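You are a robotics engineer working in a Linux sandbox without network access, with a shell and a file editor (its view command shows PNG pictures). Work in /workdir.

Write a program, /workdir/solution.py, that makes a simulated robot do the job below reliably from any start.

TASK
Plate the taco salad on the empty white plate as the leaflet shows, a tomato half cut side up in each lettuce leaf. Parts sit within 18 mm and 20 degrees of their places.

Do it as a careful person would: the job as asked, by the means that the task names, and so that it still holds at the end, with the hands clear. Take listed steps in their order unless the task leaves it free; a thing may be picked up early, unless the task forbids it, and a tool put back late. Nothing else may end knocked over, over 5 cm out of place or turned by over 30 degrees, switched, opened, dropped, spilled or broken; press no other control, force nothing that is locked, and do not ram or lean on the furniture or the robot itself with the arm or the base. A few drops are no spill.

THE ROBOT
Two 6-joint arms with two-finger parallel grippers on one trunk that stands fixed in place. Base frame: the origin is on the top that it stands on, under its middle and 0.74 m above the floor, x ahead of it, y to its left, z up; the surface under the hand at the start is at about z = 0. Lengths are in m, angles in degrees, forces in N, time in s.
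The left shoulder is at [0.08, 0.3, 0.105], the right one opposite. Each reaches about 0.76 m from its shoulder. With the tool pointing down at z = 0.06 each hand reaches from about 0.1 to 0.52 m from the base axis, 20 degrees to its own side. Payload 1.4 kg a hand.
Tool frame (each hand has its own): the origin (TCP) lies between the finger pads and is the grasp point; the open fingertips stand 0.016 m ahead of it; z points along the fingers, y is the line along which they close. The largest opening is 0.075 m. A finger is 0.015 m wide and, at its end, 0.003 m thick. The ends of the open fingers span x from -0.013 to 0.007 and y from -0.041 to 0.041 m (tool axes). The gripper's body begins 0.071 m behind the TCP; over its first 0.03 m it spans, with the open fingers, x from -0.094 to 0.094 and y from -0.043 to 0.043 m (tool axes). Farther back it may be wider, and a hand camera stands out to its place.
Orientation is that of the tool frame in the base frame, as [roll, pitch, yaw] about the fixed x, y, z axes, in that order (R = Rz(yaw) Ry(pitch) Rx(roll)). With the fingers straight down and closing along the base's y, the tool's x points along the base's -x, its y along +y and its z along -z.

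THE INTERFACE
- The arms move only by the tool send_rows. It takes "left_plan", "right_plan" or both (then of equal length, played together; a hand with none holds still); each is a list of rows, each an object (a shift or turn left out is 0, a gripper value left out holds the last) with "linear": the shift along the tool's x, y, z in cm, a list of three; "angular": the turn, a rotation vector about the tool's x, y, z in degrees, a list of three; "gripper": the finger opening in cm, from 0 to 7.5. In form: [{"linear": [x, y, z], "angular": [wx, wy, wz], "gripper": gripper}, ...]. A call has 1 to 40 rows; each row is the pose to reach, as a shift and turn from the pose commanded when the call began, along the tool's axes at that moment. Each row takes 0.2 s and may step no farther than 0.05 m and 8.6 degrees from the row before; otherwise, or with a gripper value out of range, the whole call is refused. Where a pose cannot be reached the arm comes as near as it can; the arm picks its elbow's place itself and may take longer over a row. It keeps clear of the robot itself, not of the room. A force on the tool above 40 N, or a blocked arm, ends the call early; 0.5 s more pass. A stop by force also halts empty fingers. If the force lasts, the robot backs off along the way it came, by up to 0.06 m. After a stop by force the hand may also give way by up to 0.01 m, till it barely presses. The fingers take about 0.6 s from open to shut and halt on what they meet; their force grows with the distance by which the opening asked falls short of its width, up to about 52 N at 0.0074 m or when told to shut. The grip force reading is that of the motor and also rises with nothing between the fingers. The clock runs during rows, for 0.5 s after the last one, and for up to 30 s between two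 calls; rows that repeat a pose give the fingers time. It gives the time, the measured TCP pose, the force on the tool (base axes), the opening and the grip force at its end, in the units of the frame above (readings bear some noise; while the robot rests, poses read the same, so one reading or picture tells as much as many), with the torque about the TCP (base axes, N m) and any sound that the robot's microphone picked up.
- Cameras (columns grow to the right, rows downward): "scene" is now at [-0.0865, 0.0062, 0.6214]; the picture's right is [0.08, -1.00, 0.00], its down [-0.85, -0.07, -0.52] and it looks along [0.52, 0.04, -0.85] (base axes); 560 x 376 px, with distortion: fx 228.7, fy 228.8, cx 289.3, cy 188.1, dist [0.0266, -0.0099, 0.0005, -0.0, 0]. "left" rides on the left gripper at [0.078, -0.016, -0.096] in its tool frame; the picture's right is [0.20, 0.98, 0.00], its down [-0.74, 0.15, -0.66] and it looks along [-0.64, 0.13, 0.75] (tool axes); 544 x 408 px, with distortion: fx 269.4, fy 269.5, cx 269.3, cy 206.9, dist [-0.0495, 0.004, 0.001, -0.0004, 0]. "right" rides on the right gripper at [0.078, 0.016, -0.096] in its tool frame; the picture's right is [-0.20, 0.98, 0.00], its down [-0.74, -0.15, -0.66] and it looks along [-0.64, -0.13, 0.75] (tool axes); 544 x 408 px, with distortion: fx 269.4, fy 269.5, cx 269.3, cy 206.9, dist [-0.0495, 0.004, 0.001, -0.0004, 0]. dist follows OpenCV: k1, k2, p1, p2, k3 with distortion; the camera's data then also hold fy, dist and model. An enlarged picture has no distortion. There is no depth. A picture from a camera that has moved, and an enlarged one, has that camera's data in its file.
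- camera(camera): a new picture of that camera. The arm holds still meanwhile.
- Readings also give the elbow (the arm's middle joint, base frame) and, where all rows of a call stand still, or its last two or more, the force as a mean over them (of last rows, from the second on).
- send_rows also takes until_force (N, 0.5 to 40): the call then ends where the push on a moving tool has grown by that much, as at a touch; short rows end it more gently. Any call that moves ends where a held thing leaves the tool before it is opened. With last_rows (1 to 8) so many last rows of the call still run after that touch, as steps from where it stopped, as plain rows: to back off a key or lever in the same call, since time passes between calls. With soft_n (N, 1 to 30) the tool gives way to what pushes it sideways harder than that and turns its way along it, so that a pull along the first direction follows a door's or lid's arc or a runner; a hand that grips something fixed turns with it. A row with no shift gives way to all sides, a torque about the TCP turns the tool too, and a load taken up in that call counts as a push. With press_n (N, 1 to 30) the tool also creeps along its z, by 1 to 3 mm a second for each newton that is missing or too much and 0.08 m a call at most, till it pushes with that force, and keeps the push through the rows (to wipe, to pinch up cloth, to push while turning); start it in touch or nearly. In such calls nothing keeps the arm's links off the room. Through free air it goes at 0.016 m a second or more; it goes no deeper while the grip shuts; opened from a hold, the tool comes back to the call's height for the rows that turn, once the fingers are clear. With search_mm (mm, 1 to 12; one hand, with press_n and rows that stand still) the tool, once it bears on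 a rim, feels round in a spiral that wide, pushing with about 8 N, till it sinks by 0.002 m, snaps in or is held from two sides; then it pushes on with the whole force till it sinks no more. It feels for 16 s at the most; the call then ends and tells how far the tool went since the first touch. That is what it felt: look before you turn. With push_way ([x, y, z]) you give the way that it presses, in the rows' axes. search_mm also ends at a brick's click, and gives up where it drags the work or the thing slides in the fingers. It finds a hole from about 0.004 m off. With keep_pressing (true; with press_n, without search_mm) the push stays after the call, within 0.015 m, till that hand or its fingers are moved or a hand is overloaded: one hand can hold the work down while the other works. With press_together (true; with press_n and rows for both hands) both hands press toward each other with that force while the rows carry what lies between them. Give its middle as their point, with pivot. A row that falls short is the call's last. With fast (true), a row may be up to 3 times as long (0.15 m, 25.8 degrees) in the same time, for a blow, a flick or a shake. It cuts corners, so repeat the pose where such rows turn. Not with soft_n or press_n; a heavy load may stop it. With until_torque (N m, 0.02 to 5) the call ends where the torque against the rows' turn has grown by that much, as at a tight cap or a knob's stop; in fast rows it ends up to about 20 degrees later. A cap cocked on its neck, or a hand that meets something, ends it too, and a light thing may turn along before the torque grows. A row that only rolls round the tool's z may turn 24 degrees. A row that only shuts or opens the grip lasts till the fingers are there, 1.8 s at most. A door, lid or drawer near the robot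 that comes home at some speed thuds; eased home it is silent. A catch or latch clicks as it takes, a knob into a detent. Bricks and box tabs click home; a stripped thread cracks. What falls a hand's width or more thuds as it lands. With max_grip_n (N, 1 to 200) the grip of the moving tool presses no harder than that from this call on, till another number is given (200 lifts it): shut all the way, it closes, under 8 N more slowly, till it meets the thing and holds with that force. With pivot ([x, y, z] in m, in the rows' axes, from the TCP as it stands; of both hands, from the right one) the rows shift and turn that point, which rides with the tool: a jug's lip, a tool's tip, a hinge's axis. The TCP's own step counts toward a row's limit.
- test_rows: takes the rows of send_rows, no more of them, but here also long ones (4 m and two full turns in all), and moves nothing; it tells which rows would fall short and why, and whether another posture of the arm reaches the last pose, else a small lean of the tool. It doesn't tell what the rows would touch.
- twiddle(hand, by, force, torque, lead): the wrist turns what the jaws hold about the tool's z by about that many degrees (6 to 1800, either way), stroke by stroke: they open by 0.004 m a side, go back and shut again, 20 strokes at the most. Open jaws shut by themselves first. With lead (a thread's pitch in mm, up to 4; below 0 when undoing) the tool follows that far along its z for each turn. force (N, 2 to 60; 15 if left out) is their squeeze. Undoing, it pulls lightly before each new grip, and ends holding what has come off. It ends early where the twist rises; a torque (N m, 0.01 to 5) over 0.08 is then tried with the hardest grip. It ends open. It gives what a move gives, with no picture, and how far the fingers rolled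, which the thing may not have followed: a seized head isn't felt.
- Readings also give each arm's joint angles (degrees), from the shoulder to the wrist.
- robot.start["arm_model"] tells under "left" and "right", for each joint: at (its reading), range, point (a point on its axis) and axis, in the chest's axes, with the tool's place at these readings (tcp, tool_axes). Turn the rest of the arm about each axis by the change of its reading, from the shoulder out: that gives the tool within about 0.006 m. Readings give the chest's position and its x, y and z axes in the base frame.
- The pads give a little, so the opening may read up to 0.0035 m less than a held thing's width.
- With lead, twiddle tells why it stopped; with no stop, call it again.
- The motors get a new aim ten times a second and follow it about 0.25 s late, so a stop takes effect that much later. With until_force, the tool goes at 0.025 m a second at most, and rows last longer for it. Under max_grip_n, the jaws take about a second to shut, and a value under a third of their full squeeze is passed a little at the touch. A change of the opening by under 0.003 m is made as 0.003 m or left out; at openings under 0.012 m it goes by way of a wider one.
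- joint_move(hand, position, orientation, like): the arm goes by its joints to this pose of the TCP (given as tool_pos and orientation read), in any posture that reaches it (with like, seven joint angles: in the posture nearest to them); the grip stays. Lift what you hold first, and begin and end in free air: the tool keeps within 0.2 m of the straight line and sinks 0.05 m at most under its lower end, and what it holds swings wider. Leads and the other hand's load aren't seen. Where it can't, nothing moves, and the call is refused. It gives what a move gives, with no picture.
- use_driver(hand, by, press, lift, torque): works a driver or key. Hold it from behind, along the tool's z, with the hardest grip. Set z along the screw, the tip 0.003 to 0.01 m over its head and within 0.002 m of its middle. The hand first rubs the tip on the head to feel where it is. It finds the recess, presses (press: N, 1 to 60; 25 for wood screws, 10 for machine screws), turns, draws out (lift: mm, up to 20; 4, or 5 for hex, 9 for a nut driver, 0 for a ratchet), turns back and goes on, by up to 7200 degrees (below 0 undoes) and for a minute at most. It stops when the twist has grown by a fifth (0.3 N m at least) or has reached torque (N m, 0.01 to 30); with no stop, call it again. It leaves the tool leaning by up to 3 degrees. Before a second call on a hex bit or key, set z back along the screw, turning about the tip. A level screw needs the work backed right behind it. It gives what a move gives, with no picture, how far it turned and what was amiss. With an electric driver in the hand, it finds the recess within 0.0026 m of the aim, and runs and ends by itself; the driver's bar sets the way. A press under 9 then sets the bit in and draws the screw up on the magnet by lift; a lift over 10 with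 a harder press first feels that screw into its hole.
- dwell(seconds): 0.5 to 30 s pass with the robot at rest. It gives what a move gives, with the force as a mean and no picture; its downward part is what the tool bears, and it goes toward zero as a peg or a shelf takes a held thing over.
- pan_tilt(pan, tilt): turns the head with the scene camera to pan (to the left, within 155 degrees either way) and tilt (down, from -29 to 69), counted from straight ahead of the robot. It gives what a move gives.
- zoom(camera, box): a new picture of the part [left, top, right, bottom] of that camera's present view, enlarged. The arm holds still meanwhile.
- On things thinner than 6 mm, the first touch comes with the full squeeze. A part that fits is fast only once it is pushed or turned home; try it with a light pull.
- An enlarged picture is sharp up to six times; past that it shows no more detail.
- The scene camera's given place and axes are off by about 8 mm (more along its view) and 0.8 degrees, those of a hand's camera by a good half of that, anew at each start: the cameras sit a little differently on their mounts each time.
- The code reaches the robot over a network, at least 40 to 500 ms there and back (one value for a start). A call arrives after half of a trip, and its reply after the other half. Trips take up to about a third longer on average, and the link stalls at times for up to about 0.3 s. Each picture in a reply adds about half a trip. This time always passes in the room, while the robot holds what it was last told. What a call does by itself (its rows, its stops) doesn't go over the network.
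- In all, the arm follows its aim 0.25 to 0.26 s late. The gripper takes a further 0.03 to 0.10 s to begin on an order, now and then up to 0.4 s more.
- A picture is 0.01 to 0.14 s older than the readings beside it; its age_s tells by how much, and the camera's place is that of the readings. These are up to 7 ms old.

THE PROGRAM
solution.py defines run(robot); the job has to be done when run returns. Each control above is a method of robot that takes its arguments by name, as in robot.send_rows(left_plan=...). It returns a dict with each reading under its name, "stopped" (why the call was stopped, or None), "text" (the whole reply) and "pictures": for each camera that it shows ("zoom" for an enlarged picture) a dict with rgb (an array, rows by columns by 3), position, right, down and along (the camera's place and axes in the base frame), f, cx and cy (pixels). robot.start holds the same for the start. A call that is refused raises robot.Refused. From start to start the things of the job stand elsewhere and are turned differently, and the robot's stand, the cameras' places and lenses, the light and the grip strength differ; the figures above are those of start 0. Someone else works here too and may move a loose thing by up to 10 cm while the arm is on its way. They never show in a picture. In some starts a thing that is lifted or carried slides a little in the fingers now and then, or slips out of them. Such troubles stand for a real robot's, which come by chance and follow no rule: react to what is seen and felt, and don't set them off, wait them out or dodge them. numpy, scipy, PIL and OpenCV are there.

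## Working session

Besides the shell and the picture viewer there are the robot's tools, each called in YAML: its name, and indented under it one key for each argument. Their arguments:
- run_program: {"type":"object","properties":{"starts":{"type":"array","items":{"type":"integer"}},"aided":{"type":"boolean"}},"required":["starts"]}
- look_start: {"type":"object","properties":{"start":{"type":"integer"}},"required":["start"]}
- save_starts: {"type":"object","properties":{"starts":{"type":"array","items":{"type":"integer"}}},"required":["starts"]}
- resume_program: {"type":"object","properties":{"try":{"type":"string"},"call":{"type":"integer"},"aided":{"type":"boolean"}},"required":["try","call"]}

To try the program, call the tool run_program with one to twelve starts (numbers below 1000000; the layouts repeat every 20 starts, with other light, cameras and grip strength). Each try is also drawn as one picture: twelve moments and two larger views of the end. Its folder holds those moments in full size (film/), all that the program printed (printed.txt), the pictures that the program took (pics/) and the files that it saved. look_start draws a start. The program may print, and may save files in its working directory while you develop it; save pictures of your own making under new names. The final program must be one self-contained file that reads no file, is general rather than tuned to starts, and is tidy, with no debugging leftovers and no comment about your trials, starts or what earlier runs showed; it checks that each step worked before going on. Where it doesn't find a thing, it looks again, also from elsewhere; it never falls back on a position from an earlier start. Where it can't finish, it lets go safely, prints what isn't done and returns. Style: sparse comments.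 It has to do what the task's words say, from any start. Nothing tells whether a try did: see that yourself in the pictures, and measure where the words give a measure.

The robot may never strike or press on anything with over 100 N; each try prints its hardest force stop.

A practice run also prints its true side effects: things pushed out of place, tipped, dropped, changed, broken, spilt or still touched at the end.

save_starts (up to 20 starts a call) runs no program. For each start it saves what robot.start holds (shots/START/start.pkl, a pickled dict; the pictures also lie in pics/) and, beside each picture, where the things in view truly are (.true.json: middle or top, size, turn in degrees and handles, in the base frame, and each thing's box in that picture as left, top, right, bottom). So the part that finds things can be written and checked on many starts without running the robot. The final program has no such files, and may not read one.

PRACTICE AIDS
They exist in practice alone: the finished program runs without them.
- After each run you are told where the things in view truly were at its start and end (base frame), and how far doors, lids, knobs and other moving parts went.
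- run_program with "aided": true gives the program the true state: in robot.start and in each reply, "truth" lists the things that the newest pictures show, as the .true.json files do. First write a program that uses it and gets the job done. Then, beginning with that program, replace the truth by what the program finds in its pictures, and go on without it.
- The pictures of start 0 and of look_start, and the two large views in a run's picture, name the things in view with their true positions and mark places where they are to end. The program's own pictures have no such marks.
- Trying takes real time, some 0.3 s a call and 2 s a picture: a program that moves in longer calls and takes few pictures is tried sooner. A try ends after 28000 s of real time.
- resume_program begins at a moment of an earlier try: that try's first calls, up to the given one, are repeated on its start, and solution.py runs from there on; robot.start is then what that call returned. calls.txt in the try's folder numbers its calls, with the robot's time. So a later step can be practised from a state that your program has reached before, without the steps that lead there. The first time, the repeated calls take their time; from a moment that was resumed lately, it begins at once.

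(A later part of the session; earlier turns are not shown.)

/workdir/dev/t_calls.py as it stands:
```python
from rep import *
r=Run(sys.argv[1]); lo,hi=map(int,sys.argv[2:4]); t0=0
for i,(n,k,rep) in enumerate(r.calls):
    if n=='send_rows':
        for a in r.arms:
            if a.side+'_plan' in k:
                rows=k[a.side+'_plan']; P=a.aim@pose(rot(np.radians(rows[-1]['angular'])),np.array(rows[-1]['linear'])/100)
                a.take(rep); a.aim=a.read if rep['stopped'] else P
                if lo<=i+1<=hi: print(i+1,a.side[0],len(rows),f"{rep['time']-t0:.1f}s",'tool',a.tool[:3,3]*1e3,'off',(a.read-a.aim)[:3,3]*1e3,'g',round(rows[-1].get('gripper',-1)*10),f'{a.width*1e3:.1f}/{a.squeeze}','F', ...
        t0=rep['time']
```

run_program:
  starts: [2,40,43,44,45,46,48,49]
  aided: true

```text
start 2: the program ran to its end; ended at 665 s after 423 calls; force stops 0; side effects: none; picture: runs/069_start2/film.png
truly, at the start (base frame, m): serving plate middle [0.322, 0.01, 0.012], turned -89.0 degrees; filled tortilla bowl middle [0.476, 0.364, 0.034], turned 172.0 degrees; salsa pot middle [0.255, 0.32, 0.022], turned 162.0 degrees; sour cream pot middle [0.263, 0.237, 0.022], turned -111.0 degrees; lettuce leaf middle [0.267, -0.24, 0.018], turned -86.0 degrees; vine tomato half middle [0.459, -0.42, 0.01], turned -119.0 degrees; lettuce leaf middle [0.35, -0.24, 0.018], turned -91.0 degrees; vine tomato half middle [0.405, -0.375, 0.015], turned -90.0 degrees; lettuce leaf middle [0.455, -0.235, 0.018], turned 31.0 degrees; vine tomato half middle [0.467, -0.338, 0.015], turned 28.0 degrees; lime wedge middle [0.173, -0.238, 0.012], turned 116.0 degrees; lime wedge middle [0.256, -0.355, 0.019], turned -84.0 degrees; prep board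 middle [0.377, 0.291, 0.004], turned -87.0 degrees; prep board middle [0.35, -0.295, 0.004], turned -90.0 degrees; checked tea towel middle [0.367, 0.535, 0.024], its own corners [[0.404, 0.484, 0.001], [0.246, 0.552, 0.001], [0.293, 0.468, 0.001], [0.553, 0.599, 0.001]], 17% lying open; plating leaflet middle [0.628, 0.004, 0.133], turned -90.0 degrees
truly, at the end (base frame, m): serving plate middle [0.322, 0.01, 0.012], turned -89.0 degrees; filled tortilla bowl middle [0.322, 0.01, 0.033], turned -86.0 degrees; salsa pot middle [0.235, 0.047, 0.021], turned 116.0 degrees; sour cream pot middle [0.239, -0.027, 0.021], turned 22.0 degrees; lettuce leaf middle [0.36, 0.099, 0.017], turned -26.0 degrees; vine tomato half middle [0.367, 0.096, 0.017], turned 73.0 degrees; lettuce leaf middle [0.35, -0.079, 0.017], turned -159.0 degrees; vine tomato half middle [0.418, 0.009, 0.017], turned -172.0 degrees; lettuce leaf middle [0.415, 0.011, 0.017], turned 88.0 degrees; vine tomato half middle [0.346, -0.079, 0.017], turned 83.0 degrees; lime wedge middle [0.283, -0.069, 0.018], turned 155.0 degrees; lime wedge middle [0.292, 0.095, 0.018], turned 22.0 degrees; checked tea towel middle [0.367, 0.535, 0.024], its own corners [[0.404, 0.484, 0.001], [0.246, 0.552, 0.001], [0.293, 0.468, 0.001], [0.553, 0.599, 0.001]], 17% lying open
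  STOP 144 stopped in row 1 (right hand): the held thing left the tool; the commanded pose is now the measured one
  STOP 175 stopped in row 1 (right hand): the held thing left the tool; the commanded pose is now the measured one
The taco salad is plated.
FINAL tries {} cpu 47
SCORE bow0/4 lea2/-2 lea6/-4 lea8/-1 tom5 tom11 tom11 sou0 sal4 lim9/-3 lim4/0

start 40: the program ran to its end; ended at 728 s after 415 calls; force stops 0; side effects: none; picture: runs/069_start40/film.png
truly, at the start (base frame, m): serving plate middle [0.356, -0.005, 0.012], turned -93.0 degrees; filled tortilla bowl middle [0.444, 0.346, 0.034], turned -146.0 degrees; salsa pot middle [0.308, 0.285, 0.022], turned 76.0 degrees; sour cream pot middle [0.167, 0.245, 0.015], turned -65.0 degrees; lettuce leaf middle [0.235, -0.225, 0.018], turned 86.0 degrees; vine tomato half middle [0.488, -0.391, 0.011], turned 99.0 degrees; lettuce leaf middle [0.3, -0.225, 0.018], turned -93.0 degrees; vine tomato half middle [0.413, -0.346, 0.015], turned 135.0 degrees; lettuce leaf middle [0.433, -0.24, 0.018], turned -96.0 degrees; vine tomato half middle [0.273, -0.417, 0.011], turned 110.0 degrees; lime wedge middle [0.311, -0.355, 0.019], turned -90.0 degrees; lime wedge middle [0.256, -0.355, 0.019], turned -84.0 degrees; prep board middle [0.352, 0.29, 0.004], turned -96.0 degrees; prep board middle [0.35, -0.295, 0.004], turned -90.0 degrees; checked tea towel middle [0.367, 0.535, 0.024], its own corners [[0.404, 0.484, 0.001], [0.246, 0.552, 0.001], [0.293, 0.468, 0.001], [0.553, 0.599, 0.001]], 17% lying open; plating leaflet middle [0.625, 0.0, 0.133], turned -90.0 degrees
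truly, at the end (base frame, m): serving plate middle [0.356, -0.005, 0.012], turned -93.0 degrees; filled tortilla bowl middle [0.356, -0.006, 0.033], turned -81.0 degrees; salsa pot middle [0.268, 0.034, 0.021], turned 5.0 degrees; sour cream pot middle [0.273, -0.04, 0.021], turned 120.0 degrees; lettuce leaf middle [0.453, -0.004, 0.017], turned 92.0 degrees; vine tomato half middle [0.451, -0.002, 0.017], turned 106.0 degrees; lettuce leaf middle [0.394, 0.085, 0.017], turned -20.0 degrees; vine tomato half middle [0.39, -0.097, 0.017], turned -179.0 degrees; lettuce leaf middle [0.389, -0.095, 0.017], turned -163.0 degrees; vine tomato half middle [0.397, 0.082, 0.017], turned -113.0 degrees; lime wedge middle [0.321, 0.079, 0.018], turned 24.0 degrees; lime wedge middle [0.314, -0.089, 0.018], turned 155.0 degrees; checked tea towel middle [0.367, 0.535, 0.024], its own corners [[0.404, 0.484, 0.001], [0.246, 0.552, 0.001], [0.293, 0.468, 0.001], [0.553, 0.599, 0.001]], 17% lying open
  STOP 97 stopped in row 1 (right hand): the held thing left the tool; the commanded pose is now the measured one
  STOP 165 stopped in row 1 (right hand): the held thing left the tool; the commanded pose is now the measured one
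The taco salad is plated.
FINAL tries {} cpu 60
SCORE bow1/9 lea6/2 lea7/2 lea6/-5 tom5 tom7 tom8 sou2 sal5 lim4/-1 lim4/0

start 43: the program ran to its end; ended at 690 s after 423 calls; force stops 0; side effects: none; picture: runs/069_start43/film.png
truly, at the start (base frame, m): serving plate middle [0.344, 0.111, 0.012], turned -89.0 degrees; filled tortilla bowl middle [0.438, 0.355, 0.034], turned -172.0 degrees; salsa pot middle [0.314, 0.37, 0.022], turned -120.0 degrees; sour cream pot middle [0.212, 0.329, 0.02], turned 1.0 degrees; lettuce leaf middle [0.249, -0.151, 0.018], turned -84.0 degrees; vine tomato half middle [0.469, -0.242, 0.015], turned -73.0 degrees; lettuce leaf middle [0.35, -0.14, 0.018], turned -91.0 degrees; vine tomato half middle [0.262, -0.287, 0.015], turned 65.0 degrees; lettuce leaf middle [0.435, -0.107, 0.018], turned -112.0 degrees; vine tomato half middle [0.374, -0.309, 0.015], turned -13.0 degrees; lime wedge middle [0.311, -0.255, 0.019], turned -90.0 degrees; lime wedge middle [0.176, -0.094, 0.012], turned 147.0 degrees; prep board middle [0.35, 0.375, 0.004], turned -90.0 degrees; prep board middle [0.35, -0.195, 0.004], turned -90.0 degrees; plating leaflet middle [0.62, 0.096, 0.133], turned -91.0 degrees; checked tea towel middle [0.367, 0.635, 0.024], its own corners [[0.404, 0.584, 0.001], [0.246, 0.652, 0.001], [0.293, 0.568, 0.001], [0.553, 0.699, 0.001]], 17% lying open
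truly, at the end (base frame, m): serving plate middle [0.344, 0.111, 0.012], turned -89.0 degrees; filled tortilla bowl middle [0.343, 0.106, 0.033], turned -90.0 degrees; salsa pot middle [0.256, 0.146, 0.021], turned 155.0 degrees; sour cream pot middle [0.258, 0.072, 0.021], turned -80.0 degrees; lettuce leaf middle [0.434, 0.116, 0.017], turned -84.0 degrees; vine tomato half middle [0.376, 0.024, 0.017], turned -133.0 degrees; lettuce leaf middle [0.379, 0.024, 0.017], turned -159.0 degrees; vine tomato half middle [0.372, 0.2, 0.017], turned -69.0 degrees; lettuce leaf middle [0.374, 0.198, 0.017], turned 157.0 degrees; vine tomato half middle [0.433, 0.116, 0.017], turned -40.0 degrees; lime wedge middle [0.303, 0.193, 0.018], turned 24.0 degrees; lime wedge middle [0.304, 0.028, 0.018], turned 157.0 degrees; checked tea towel middle [0.367, 0.635, 0.024], its own corners [[0.404, 0.584, 0.001], [0.246, 0.652, 0.001], [0.293, 0.568, 0.001], [0.553, 0.699, 0.001]], 17% lying open
  STOP 133 stopped in row 1 (left hand): the held thing left the tool; the commanded pose is now the measured one
  STOP 255 stopped in row 1 (right hand): the held thing left the tool; the commanded pose is now the measured one
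The taco salad is plated.
FINAL tries {} cpu 60
SCORE bow5/0 lea5/6 lea5/-1 lea3/-1 tom5 tom8 tom3 sou3 sal5 lim3/-1 lim2/2

start 44: the program ran to its end; ended at 769 s after 498 calls; force stops 0; side effects: taco leaf0 broken; picture: runs/069_start44/film.png
truly, at the start (base frame, m): serving plate middle [0.36, 0.1, 0.012], turned -90.0 degrees; filled tortilla bowl middle [0.395, 0.419, 0.034], turned 136.0 degrees; salsa pot middle [0.185, 0.329, 0.015], turned 0.0 degrees; sour cream pot middle [0.266, 0.408, 0.022], turned -33.0 degrees; lettuce leaf middle [0.208, -0.109, 0.014], turned 105.0 degrees; vine tomato half middle [0.384, -0.261, 0.015], turned -121.0 degrees; lettuce leaf middle [0.323, -0.158, 0.018], turned -102.0 degrees; vine tomato half middle [0.291, -0.319, 0.01], turned 32.0 degrees; lettuce leaf middle [0.476, -0.203, 0.018], turned 79.0 degrees; vine tomato half middle [0.473, -0.295, 0.015], turned 159.0 degrees; lime wedge middle [0.311, -0.255, 0.019], turned -90.0 degrees; lime wedge middle [0.256, -0.255, 0.019], turned -84.0 degrees; prep board middle [0.377, 0.362, 0.004], turned -89.0 degrees; prep board middle [0.35, -0.195, 0.004], turned -90.0 degrees; plating leaflet middle [0.625, 0.1, 0.133], turned -90.0 degrees; checked tea towel middle [0.367, 0.635, 0.024], its own corners [[0.404, 0.584, 0.001], [0.246, 0.652, 0.001], [0.293, 0.568, 0.001], [0.553, 0.699, 0.001]], 17% lying open
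truly, at the end (base frame, m): serving plate middle [0.36, 0.1, 0.012], turned -90.0 degrees; filled tortilla bowl middle [0.361, 0.098, 0.033], turned -90.0 degrees; salsa pot middle [0.276, 0.138, 0.021], turned -128.0 degrees; sour cream pot middle [0.277, 0.061, 0.021], turned 79.0 degrees; lettuce leaf middle [0.398, 0.189, 0.016], turned 157.0 degrees; vine tomato half middle [0.393, 0.013, 0.017], turned -88.0 degrees; lettuce leaf middle [0.394, 0.014, 0.017], turned -160.0 degrees; vine tomato half middle [0.454, 0.094, 0.017], turned 128.0 degrees; lettuce leaf middle [0.454, 0.096, 0.017], turned -94.0 degrees; vine tomato half middle [0.398, 0.188, 0.017], turned -42.0 degrees; lime wedge middle [0.322, 0.183, 0.018], turned 25.0 degrees; lime wedge middle [0.321, 0.017, 0.018], turned 156.0 degrees; checked tea towel middle [0.367, 0.635, 0.024], its own corners [[0.404, 0.584, 0.001], [0.246, 0.652, 0.001], [0.293, 0.568, 0.001], [0.553, 0.699, 0.001]], 17% lying open
  STOP 95 stopped in row 4 (right hand): the held thing left the tool; the commanded pose is now the measured one
  STOP 119 stopped in row 1 (right hand): the held thing left the tool; the commanded pose is now the measured one
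  STOP 155 stopped in row 1 (left hand): the held thing left the tool; the commanded pose is now the measured one
  STOP 185 stopped in row 1 (right hand): the held thing left the tool; the commanded pose is now the measured one
  STOP 246 stopped in row 1 (right hand): the held thing left the tool; the commanded pose is now the measured one
  STOP 307 stopped in row 1 (right hand): the held thing left the tool; the commanded pose is now the measured one
  STOP 341 stopped in row 1 (left hand): the held thing left the tool; the commanded pose is now the measured one
The taco salad is plated.
FINAL tries {} cpu 52
SCORE bow2/0 lea5/-4 lea6/-1 lea2/-2 tom7 tom5 tom3 sou2 sal1 lim1/0 lim1/1

start 45: the program ran to its end; ended at 806 s after 616 calls; force stops 0; side effects: none; picture: runs/069_start45/film.png
truly, at the start (base frame, m): serving plate middle [0.303, 0.099, 0.012], turned 173.0 degrees; filled tortilla bowl middle [0.444, 0.371, 0.034], turned -4.0 degrees; salsa pot middle [0.318, 0.32, 0.022], turned 16.0 degrees; sour cream pot middle [0.21, 0.354, 0.02], turned 154.0 degrees; lettuce leaf middle [0.256, -0.145, 0.018], turned -169.0 degrees; vine tomato half middle [0.461, -0.257, 0.015], turned 78.0 degrees; lettuce leaf middle [0.347, -0.252, 0.018], turned -4.0 degrees; vine tomato half middle [0.337, -0.32, 0.01], turned -75.0 degrees; lettuce leaf middle [0.475, -0.195, 0.018], turned 172.0 degrees; vine tomato half middle [0.457, -0.318, 0.011], turned 35.0 degrees; lime wedge middle [0.171, -0.126, 0.012], turned 72.0 degrees; lime wedge middle [0.256, -0.255, 0.019], turned -84.0 degrees; prep board middle [0.35, 0.375, 0.004], turned -90.0 degrees; prep board middle [0.35, -0.195, 0.004], turned -90.0 degrees; plating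 leaflet middle [0.626, 0.088, 0.133], turned -88.0 degrees; checked tea towel middle [0.367, 0.635, 0.024], its own corners [[0.404, 0.584, 0.001], [0.246, 0.652, 0.001], [0.293, 0.568, 0.001], [0.553, 0.699, 0.001]], 17% lying open
truly, at the end (base frame, m): serving plate middle [0.303, 0.099, 0.012], turned 173.0 degrees; filled tortilla bowl middle [0.308, 0.1, 0.033], turned -88.0 degrees; salsa pot middle [0.221, 0.139, 0.021], turned -52.0 degrees; sour cream pot middle [0.219, 0.067, 0.021], turned 0.0 degrees; lettuce leaf middle [0.337, 0.01, 0.017], turned 13.0 degrees; vine tomato half middle [0.331, 0.009, 0.017], turned 78.0 degrees; lettuce leaf middle [0.344, 0.187, 0.017], turned 158.0 degrees; vine tomato half middle [0.393, 0.1, 0.017], turned 11.0 degrees; lettuce leaf middle [0.395, 0.1, 0.017], turned -91.0 degrees; vine tomato half middle [0.346, 0.184, 0.017], turned -160.0 degrees; lime wedge middle [0.259, 0.015, 0.018], turned 151.0 degrees; lime wedge middle [0.273, 0.181, 0.018], turned 21.0 degrees; checked tea towel middle [0.367, 0.635, 0.024], its own corners [[0.404, 0.584, 0.001], [0.246, 0.652, 0.001], [0.293, 0.568, 0.001], [0.553, 0.699, 0.001]], 17% lying open; prep board middle [0.35, 0.375, 0.004], turned -90.0 degrees
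  STOP 63 stopped in row 1 (left hand): the held thing left the tool; the commanded pose is now the measured one
  STOP 95 stopped in row 1 (left hand): the held thing left the tool; the commanded pose is now the measured one
  STOP 125 stopped in row 1 (right hand): the held thing left the tool; the commanded pose is now the measured one
the plate is not where it was; looking again
  STOP 183 stopped in row 1 (right hand): the held thing left the tool; the commanded pose is now the measured one
  STOP 216 stopped in row 1 (left hand): the held thing left the tool; the commanded pose is now the measured one
  STOP 309 stopped in row 1 (right hand): the held thing left the tool; the commanded pose is now the measured one
Not done: tomato at 0 degrees
FINAL tries {('leaf', 0): 2.0, ('tomato', 0): 5.0} cpu 71
SCORE bow5/2 lea1/-1 lea8/0 lea5/-9 tom1 tom9 tom8 sou5 sal3 lim8/-4 lim6/-4

start 46: the program ran to its end; ended at 128 s after 64 calls; force stops 0; side effects: none; picture: runs/069_start46/film.png
truly, at the start (base frame, m): serving plate middle [0.36, 0.15, 0.012], turned -90.0 degrees; filled tortilla bowl middle [0.431, 0.492, 0.034], turned 15.0 degrees; salsa pot middle [0.187, 0.357, 0.015], turned -104.0 degrees; sour cream pot middle [0.165, 0.431, 0.015], turned -22.0 degrees; lettuce leaf middle [0.225, -0.055, 0.018], turned 177.0 degrees; vine tomato half middle [0.358, -0.248, 0.015], turned 103.0 degrees; lettuce leaf middle [0.27, -0.129, 0.018], turned -17.0 degrees; vine tomato half middle [0.477, -0.241, 0.015], turned 153.0 degrees; lettuce leaf middle [0.438, -0.052, 0.018], turned -150.0 degrees; vine tomato half middle [0.459, -0.169, 0.015], turned -116.0 degrees; lime wedge middle [0.311, -0.205, 0.019], turned -90.0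 degrees; lime wedge middle [0.256, -0.205, 0.019], turned -84.0 degrees; prep board middle [0.372, 0.444, 0.004], turned -86.0 degrees; prep board middle [0.35, -0.145, 0.004], turned -90.0 degrees; plating leaflet middle [0.623, 0.144, 0.133], turned -90.0 degrees; checked tea towel middle [0.367, 0.685, 0.024], its own corners [[0.404, 0.634, 0.001], [0.246, 0.702, 0.001], [0.293, 0.618, 0.001], [0.553, 0.749, 0.001]], 17% lying open
truly, at the end (base frame, m): serving plate middle [0.36, 0.15, 0.012], turned -90.0 degrees; filled tortilla bowl middle [0.431, 0.492, 0.034], turned 15.0 degrees; salsa pot middle [0.187, 0.357, 0.015], turned -104.0 degrees; sour cream pot middle [0.165, 0.431, 0.015], turned -22.0 degrees; lettuce leaf middle [0.225, -0.055, 0.018], turned 177.0 degrees; vine tomato half middle [0.358, -0.248, 0.015], turned 103.0 degrees; lettuce leaf middle [0.27, -0.129, 0.018], turned -17.0 degrees; vine tomato half middle [0.477, -0.241, 0.015], turned 153.0 degrees; lettuce leaf middle [0.438, -0.052, 0.018], turned -150.0 degrees; vine tomato half middle [0.459, -0.169, 0.015], turned -116.0 degrees; lime wedge middle [0.311, -0.205, 0.019], turned -90.0 degrees; lime wedge middle [0.256, -0.205, 0.019], turned -84.0 degrees; checked tea towel middle [0.367, 0.685, 0.024], its own corners [[0.404, 0.634, 0.001], [0.246, 0.702, 0.001], [0.293, 0.618, 0.001], [0.553, 0.749, 0.001]], 17% lying open
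The salad is not plated: the plate does not stand still
FINAL tries {} cpu 2

start 48: the program ran to its end; ended at 949 s after 535 calls; force stops 0; side effects: none; picture: runs/069_start48/film.png
truly, at the start (base frame, m): serving plate middle [0.36, 0.1, 0.012], turned -90.0 degrees; filled tortilla bowl middle [0.436, 0.359, 0.034], turned 9.0 degrees; salsa pot middle [0.325, 0.321, 0.022], turned 89.0 degrees; lettuce leaf middle [0.267, -0.14, 0.018], turned -86.0 degrees; vine tomato half middle [0.257, -0.319, 0.01], turned -175.0 degrees; lettuce leaf middle [0.35, -0.14, 0.018], turned -91.0 degrees; vine tomato half middle [0.309, -0.32, 0.01], turned 62.0 degrees; lettuce leaf middle [0.474, -0.115, 0.018], turned 109.0 degrees; vine tomato half middle [0.471, -0.266, 0.015], turned -54.0 degrees; lime wedge middle [0.311, -0.255, 0.019], turned -90.0 degrees; lime wedge middle [0.256, -0.255, 0.019], turned -84.0 degrees; prep board middle [0.366, 0.401, 0.004], turned -80.0 degrees; prep board middle [0.35, -0.195, 0.004], turned -90.0 degrees; plating leaflet middle [0.628, 0.086, 0.133], turned -89.0 degrees; checked tea towel middle [0.367, 0.635, 0.024], its own corners [[0.404, 0.584, 0.001], [0.246, 0.652, 0.001], [0.293, 0.568, 0.001], [0.553, 0.699, 0.001]], 17% lying open
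truly, at the end (base frame, m): serving plate middle [0.36, 0.1, 0.012], turned -90.0 degrees; filled tortilla bowl middle [0.359, 0.101, 0.033], turned -87.0 degrees; salsa pot middle [0.27, 0.138, 0.021], turned 50.0 degrees; sour cream pot middle [0.276, 0.061, 0.021], turned 125.0 degrees; lettuce leaf middle [0.389, 0.187, 0.017], turned -22.0 degrees; vine tomato half middle [0.389, 0.186, 0.017], turned 164.0 degrees; lettuce leaf middle [0.453, 0.103, 0.017], turned -88.0 degrees; vine tomato half middle [0.451, 0.103, 0.017], turned 151.0 degrees; lettuce leaf middle [0.394, 0.018, 0.017], turned 19.0 degrees; vine tomato half middle [0.394, 0.017, 0.017], turned 156.0 degrees; lime wedge middle [0.32, 0.019, 0.018], turned 153.0 degrees; lime wedge middle [0.316, 0.182, 0.018], turned 19.0 degrees; checked tea towel middle [0.367, 0.635, 0.024], its own corners [[0.404, 0.584, 0.001], [0.246, 0.652, 0.001], [0.293, 0.568, 0.001], [0.553, 0.699, 0.001]], 17% lying open
  STOP 62 stopped in row 4 (left hand): the held thing left the tool; the commanded pose is now the measured one
  STOP 86 stopped in row 1 (right hand): the held thing left the tool; the commanded pose is now the measured one
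the leaf is not where it was; looking again
  STOP 134 stopped in row 1 (left hand): the held thing left the tool; the commanded pose is now the measured one
  STOP 195 stopped in row 1 (left hand): the held thing left the tool; the commanded pose is now the measured one
  STOP 225 stopped in row 1 (right hand): the held thing left the tool; the commanded pose is now the measured one
  STOP 285 stopped in row 1 (right hand): the held thing left the tool; the commanded pose is now the measured one
The taco salad is plated.
FINAL tries {('leaf', 0): 1.4, ('tomato', 0): 3.0} cpu 63
SCORE bow1/3 lea4/2 lea6/0 lea2/-3 tom3 tom5 tom1 sou2 sal7 lim6/-6 lim2/-2

start 49: the program ran to its end; ended at 778 s after 402 calls; force stops 0; side effects: none; picture: runs/069_start49/film.png
truly, at the start (base frame, m): serving plate middle [0.352, 0.107, 0.012], turned -89.0 degrees; filled tortilla bowl middle [0.386, 0.355, 0.034], turned -163.0 degrees; salsa pot middle [0.203, 0.31, 0.019], turned -92.0 degrees; lettuce leaf middle [0.209, -0.113, 0.015], turned 0.0 degrees; vine tomato half middle [0.463, -0.256, 0.015], turned -76.0 degrees; lettuce leaf middle [0.325, -0.114, 0.018], turned 77.0 degrees; vine tomato half middle [0.485, -0.308, 0.01], turned 95.0 degrees; lettuce leaf middle [0.456, -0.152, 0.018], turned 9.0 degrees; vine tomato half middle [0.366, -0.308, 0.015], turned -75.0 degrees; lime wedge middle [0.311, -0.255, 0.019], turned -90.0 degrees; lime wedge middle [0.256, -0.255, 0.019], turned -84.0 degrees; prep board middle [0.35, 0.375, 0.004], turned -90.0 degrees; prep board middle [0.35, -0.195, 0.004], turned -90.0 degrees; plating leaflet middle [0.629, 0.085, 0.133], turned -88.0 degrees; checked tea towel middle [0.367, 0.635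, 0.024], its own corners [[0.404, 0.584, 0.001], [0.246, 0.652, 0.001], [0.293, 0.568, 0.001], [0.553, 0.699, 0.001]], 17% lying open
truly, at the end (base frame, m): serving plate middle [0.352, 0.107, 0.012], turned -89.0 degrees; filled tortilla bowl middle [0.35, 0.102, 0.033], turned -91.0 degrees; salsa pot middle [0.267, 0.144, 0.021], turned 161.0 degrees; sour cream pot middle [0.27, 0.071, 0.021], turned 159.0 degrees; lettuce leaf middle [0.389, 0.193, 0.017], turned 161.0 degrees; vine tomato half middle [0.388, 0.02, 0.017], turned -109.0 degrees; lettuce leaf middle [0.446, 0.115, 0.017], turned 98.0 degrees; vine tomato half middle [0.389, 0.195, 0.017], turned -161.0 degrees; lettuce leaf middle [0.388, 0.022, 0.017], turned 22.0 degrees; vine tomato half middle [0.446, 0.116, 0.017], turned -88.0 degrees; lime wedge middle [0.313, 0.192, 0.018], turned 25.0 degrees; lime wedge middle [0.316, 0.027, 0.018], turned 151.0 degrees; checked tea towel middle [0.367, 0.635, 0.024], its own corners [[0.404, 0.584, 0.001], [0.246, 0.652, 0.001], [0.293, 0.568, 0.001], [0.553, 0.699, 0.001]], 17% lying open
  STOP 119 stopped in row 1 (left hand): the held thing left the tool; the commanded pose is now the measured one
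  STOP 150 stopped in row 1 (right hand): the held thing left the tool; the commanded pose is now the measured one
The taco salad is plated.
FINAL tries {} cpu 45
SCORE bow5/-1 lea9/8 lea3/3 lea2/0 tom9 tom5 tom3 sou2 sal2 lim3/0 lim3/-4
```

```bash
cd /workdir/dev; f(){ sed -e 's/  */ /g' -e 's/\[ /[/g' | cut -c1-140; }; grep -B4 -A14 "STOP 95" ../runs/069_start44/log.txt | f; python t_calls.py 069_start44 88 104 | f; grep -h -A1 "touch" ../runs/069*/log.txt | f | head -20
```

```text
 shut True 0.0072 4.3 tilt 28 opening 29 elbow 140
 in hand 0.93 [-0. 1.5 0.6] [-0.7 -0.4 1.1] 0.0072 3.9 | err [1.1 -0.1 2.9] yaw -1 ttilt 1 z 0.072
 rim [46, 46] 47 [-1.2 1.7 -1.6]
 set down 1.8 tilt 29 lean 0 off [0. 0. 0.] elbow 51
 STOP 95 stopped in row 4 (right hand): the held thing left the tool; the commanded pose is now the measured one
 SHORT []
 miss [-4.7 0.4 -10.5] [-0.4 0.7 5.2] then [-1.3 1.3 0.1]
 rim [66, 65] 84 [1.5 0.8 0.1]
 put (0.36 1.00) [1.6 1.4 1.6] yaw 2 tilt 0 | err [1.3 3.2 1.6] yaw 2 ttilt 0 z 0.033
SURVEY 108 11 worst leaf 0.45 bow1/3
options [(3.4, -68, 'r', False), (3.8, -68, 'r', False)]
 hover leaf True (0.48 1.00) shift [2.9 -4.2 0.1] z 7.3 tilt 0 | err [1.5 -1.9 -0.2] yaw 1 ttilt 0 z 0.018
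 STOP 119 stopped in row 1 (right hand): the held thing left the tool; the commanded pose is now the measured one
 SHORT []
 shut True 0.0436 2.7 tilt 8 opening 68 elbow 102
 in hand 0.45 [0.8 -0.6 0.7] [1.9 2.9 -0.6] 0.0436 3.4 | err [-2. 2.4 -1.6] yaw 2 ttilt 6 z 0.056
 rim [40, 40] 45 [2. -3.1 3.7]
 set down 2.3 tilt 12 lean 6 off [1.3 -3.3 2.1] elbow 44
 rim [75, 77] 77 [-1. 1.9 0.6]
88 r 22 5.3s tool [307.7 118.2 99.3] off [-5.2 2. -7.3] g -10 7.2/3.5 F [-1.8, -5.7, -3.4] 
91 r 4 2.9s tool [310.2 115.1 91.9] off [-4.4 1.3 -7.6] g -10 7.2/4.3 F [0.8, 0.7, -1.7] 
92 r 6 1.8s tool [309.6 114.5 62.1] off [-5. 0.6 -10.3] g -10 7.2/3.6 F [2.0, 3.7, -0.2] 
94 r 3 2.4s tool [314.1 114.6 63.9] off [-5.1 1.1 -5.1] g -10 7.2/4.1 F [1.6, 5.5, 0.2] 
95 r 4 1.8s tool [313.2 115.2 58.7] off [0. 0. 0.] g -10 6.7/1.8 F [-0.1, -0.6, 0.2] STOP
96 r 1 1.1s tool [312.2 115.2 57.8] off [-1. -0. -0.9] g 16 15.7/0.0 F [-1.4, -4.0, -0.8] 
97 r 1 0.8s tool [313. 115. 58.] off [-0.2 -0.2 -0.7] g -10 15.7/0.0 F [-0.6, 0.9, -0.7] 
98 r 8 2.2s tool [302.7 114.5 106.5] off [1.1 -0.3 1.2] g -10 15.7/0.1 F [-0.3, -1.2, -0.4] 
99 r 8 2.2s tool [304.6 114.2 133. ] off [1.9 -0.3 1.5] g 75 75.0/0.0 F [-1.9, -3.9, -1.4] 
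102 r 30 8.2s tool [-34.2 -562.6 149. ] off [1.7 0.4 -1. ] g 75 75.0/0.0 F [1.1, 0.6, -0.2] 
 touch 45.8 0.8
 shut True 0.0445 2.2 tilt 20 opening 62 elbow 116
--
 touch 29.1 1.6
 shut True 0.0285 2.1 tilt 14 opening 53 elbow 48
--
 touch 40.800000000000004 0.6
 STOP 155 stopped in row 1 (left hand): the held thing left the tool; the commanded pose is now the measured one
--
 touch 43.8 1.5
 STOP 134 stopped in row 1 (left hand): the held thing left the tool; the commanded pose is now the measured one
```

```bash
cd /workdir/dev; f(){ sed -e 's/  */ /g' -e 's/\[ /[/g' | cut -c1-140; }; grep -B2 -A7 "touch" ../runs/069_start44/log.txt | f; python t_calls.py 069_start44 141 160 | f; python t_views.py 069_start44 hover,hand,put leaf
```

```text
options [(4.6, 68, 'l', False), (5.8, 0, 'l', False)]
 hover leaf True (0.53 1.00) shift [3.1 -6. 0.4] z 0.6 tilt 22 | err [2.7 -2.7 1.6] yaw -0 ttilt 17 z 0.014
 touch 40.800000000000004 0.6
 STOP 155 stopped in row 1 (left hand): the held thing left the tool; the commanded pose is now the measured one
 SHORT []
 shut True 0.0395 3.3 tilt 11 opening 68 elbow 58
 in hand 0.96 [0.9 0.6 0.9] [-0.5 5.5 0.5] 0.0395 3.2 | err [3.9 1.3 -1.9] yaw -1 ttilt 5 z 0.095
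 rim [53, 53] 51 [-2.7 -1.4 1. ]
 set down 1.1 tilt 9 lean 0 off [1.4 3.2 0. ] elbow 81
 rim [66, 66] 66 [-0.2 0.3 -0.5]
141 l 34 10.5s tool [199.6 -104.9 91.4] off [-1.3 0. 2.2] g -10 74.6/0.1 F [-0.1, 1.3, -0.6] 
144 l 5 3.1s tool [197.4 -112.7 72.1] off [0.8 -0.1 3.3] g 68 67.7/0.0 F [0.7, -0.9, 0.8] 
145 l 4 1.4s tool [198.6 -112.1 50.1] off [-1.8 -0.4 0.9] g -10 67.7/0.0 F [-1.6, 6.1, -1.5] 
147 l 6 2.9s tool [205.1 -111.6 30.5] off [-0.5 -1.4 2.1] g -10 67.7/0.1 F [0.1, 0.3, 0.4] 
148 l 1 1.1s tool [205.8 -110.5 28.1] off [0.2 -0.3 -0.3] g 52 51.7/0.0 F [-0.1, -0.1, -0.3] 
149 l 1 1.3s tool [205.7 -110.1 28.3] off [0.1 0.1 -0.1] g 49 48.7/0.1 F [-0.4, -0.1, -0.7] 
150 l 1 1.3s tool [205.7 -110.1 28.3] off [0.1 0.1 -0.1] g 46 45.8/0.3 F [0.6, -0.3, -0.8] 
151 l 1 1.5s tool [205.9 -111.1 29.5] off [0.3 -0.9 1.1] g 43 43.7/0.2 F [-0.9, 0.5, -0.1] 
152 l 1 1.3s tool [206.1 -110.8 28.3] off [0.5 -0.6 -0.1] g 41 40.8/0.6 F [0.5, -1.4, 0.8] 
153 l 1 1.0s tool [206.2 -110.8 28.3] off [0.6 -0.6 -0.1] g 45 44.8/0.0 F [-0.7, 0.2, -0.4] 
154 l 1 1.4s tool [206.2 -110.8 28.3] off [0.6 -0.6 -0.1] g 42 41.8/0.1 F [-0.1, 0.5, 0.0] 
155 l 1 1.0s tool [206.2 -110.8 28.3] off [0. 0. 0.] g 39 39.5/3.3 F [-0.4, 0.1, -0.5] STOP
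156 l 25 5.7s tool [391.4 191.6 105.7] off [-1. 0.8 1.3] g -10 39.5/3.6 F [-3.3, 0.2, -2.0] 
159 l 3 2.7s tool [394.4 191.7 105.5] off [-1.1 0.6 -0.3] g -10 39.5/3.1 F [-2.1, -0.1, -1.5] 
160 l 6 1.8s tool [395.7 190.5 44.3] off [0.2 -0.5 1.1] g -10 39.5/3.2 F [-3.6, 1.6, -0.6] 
```

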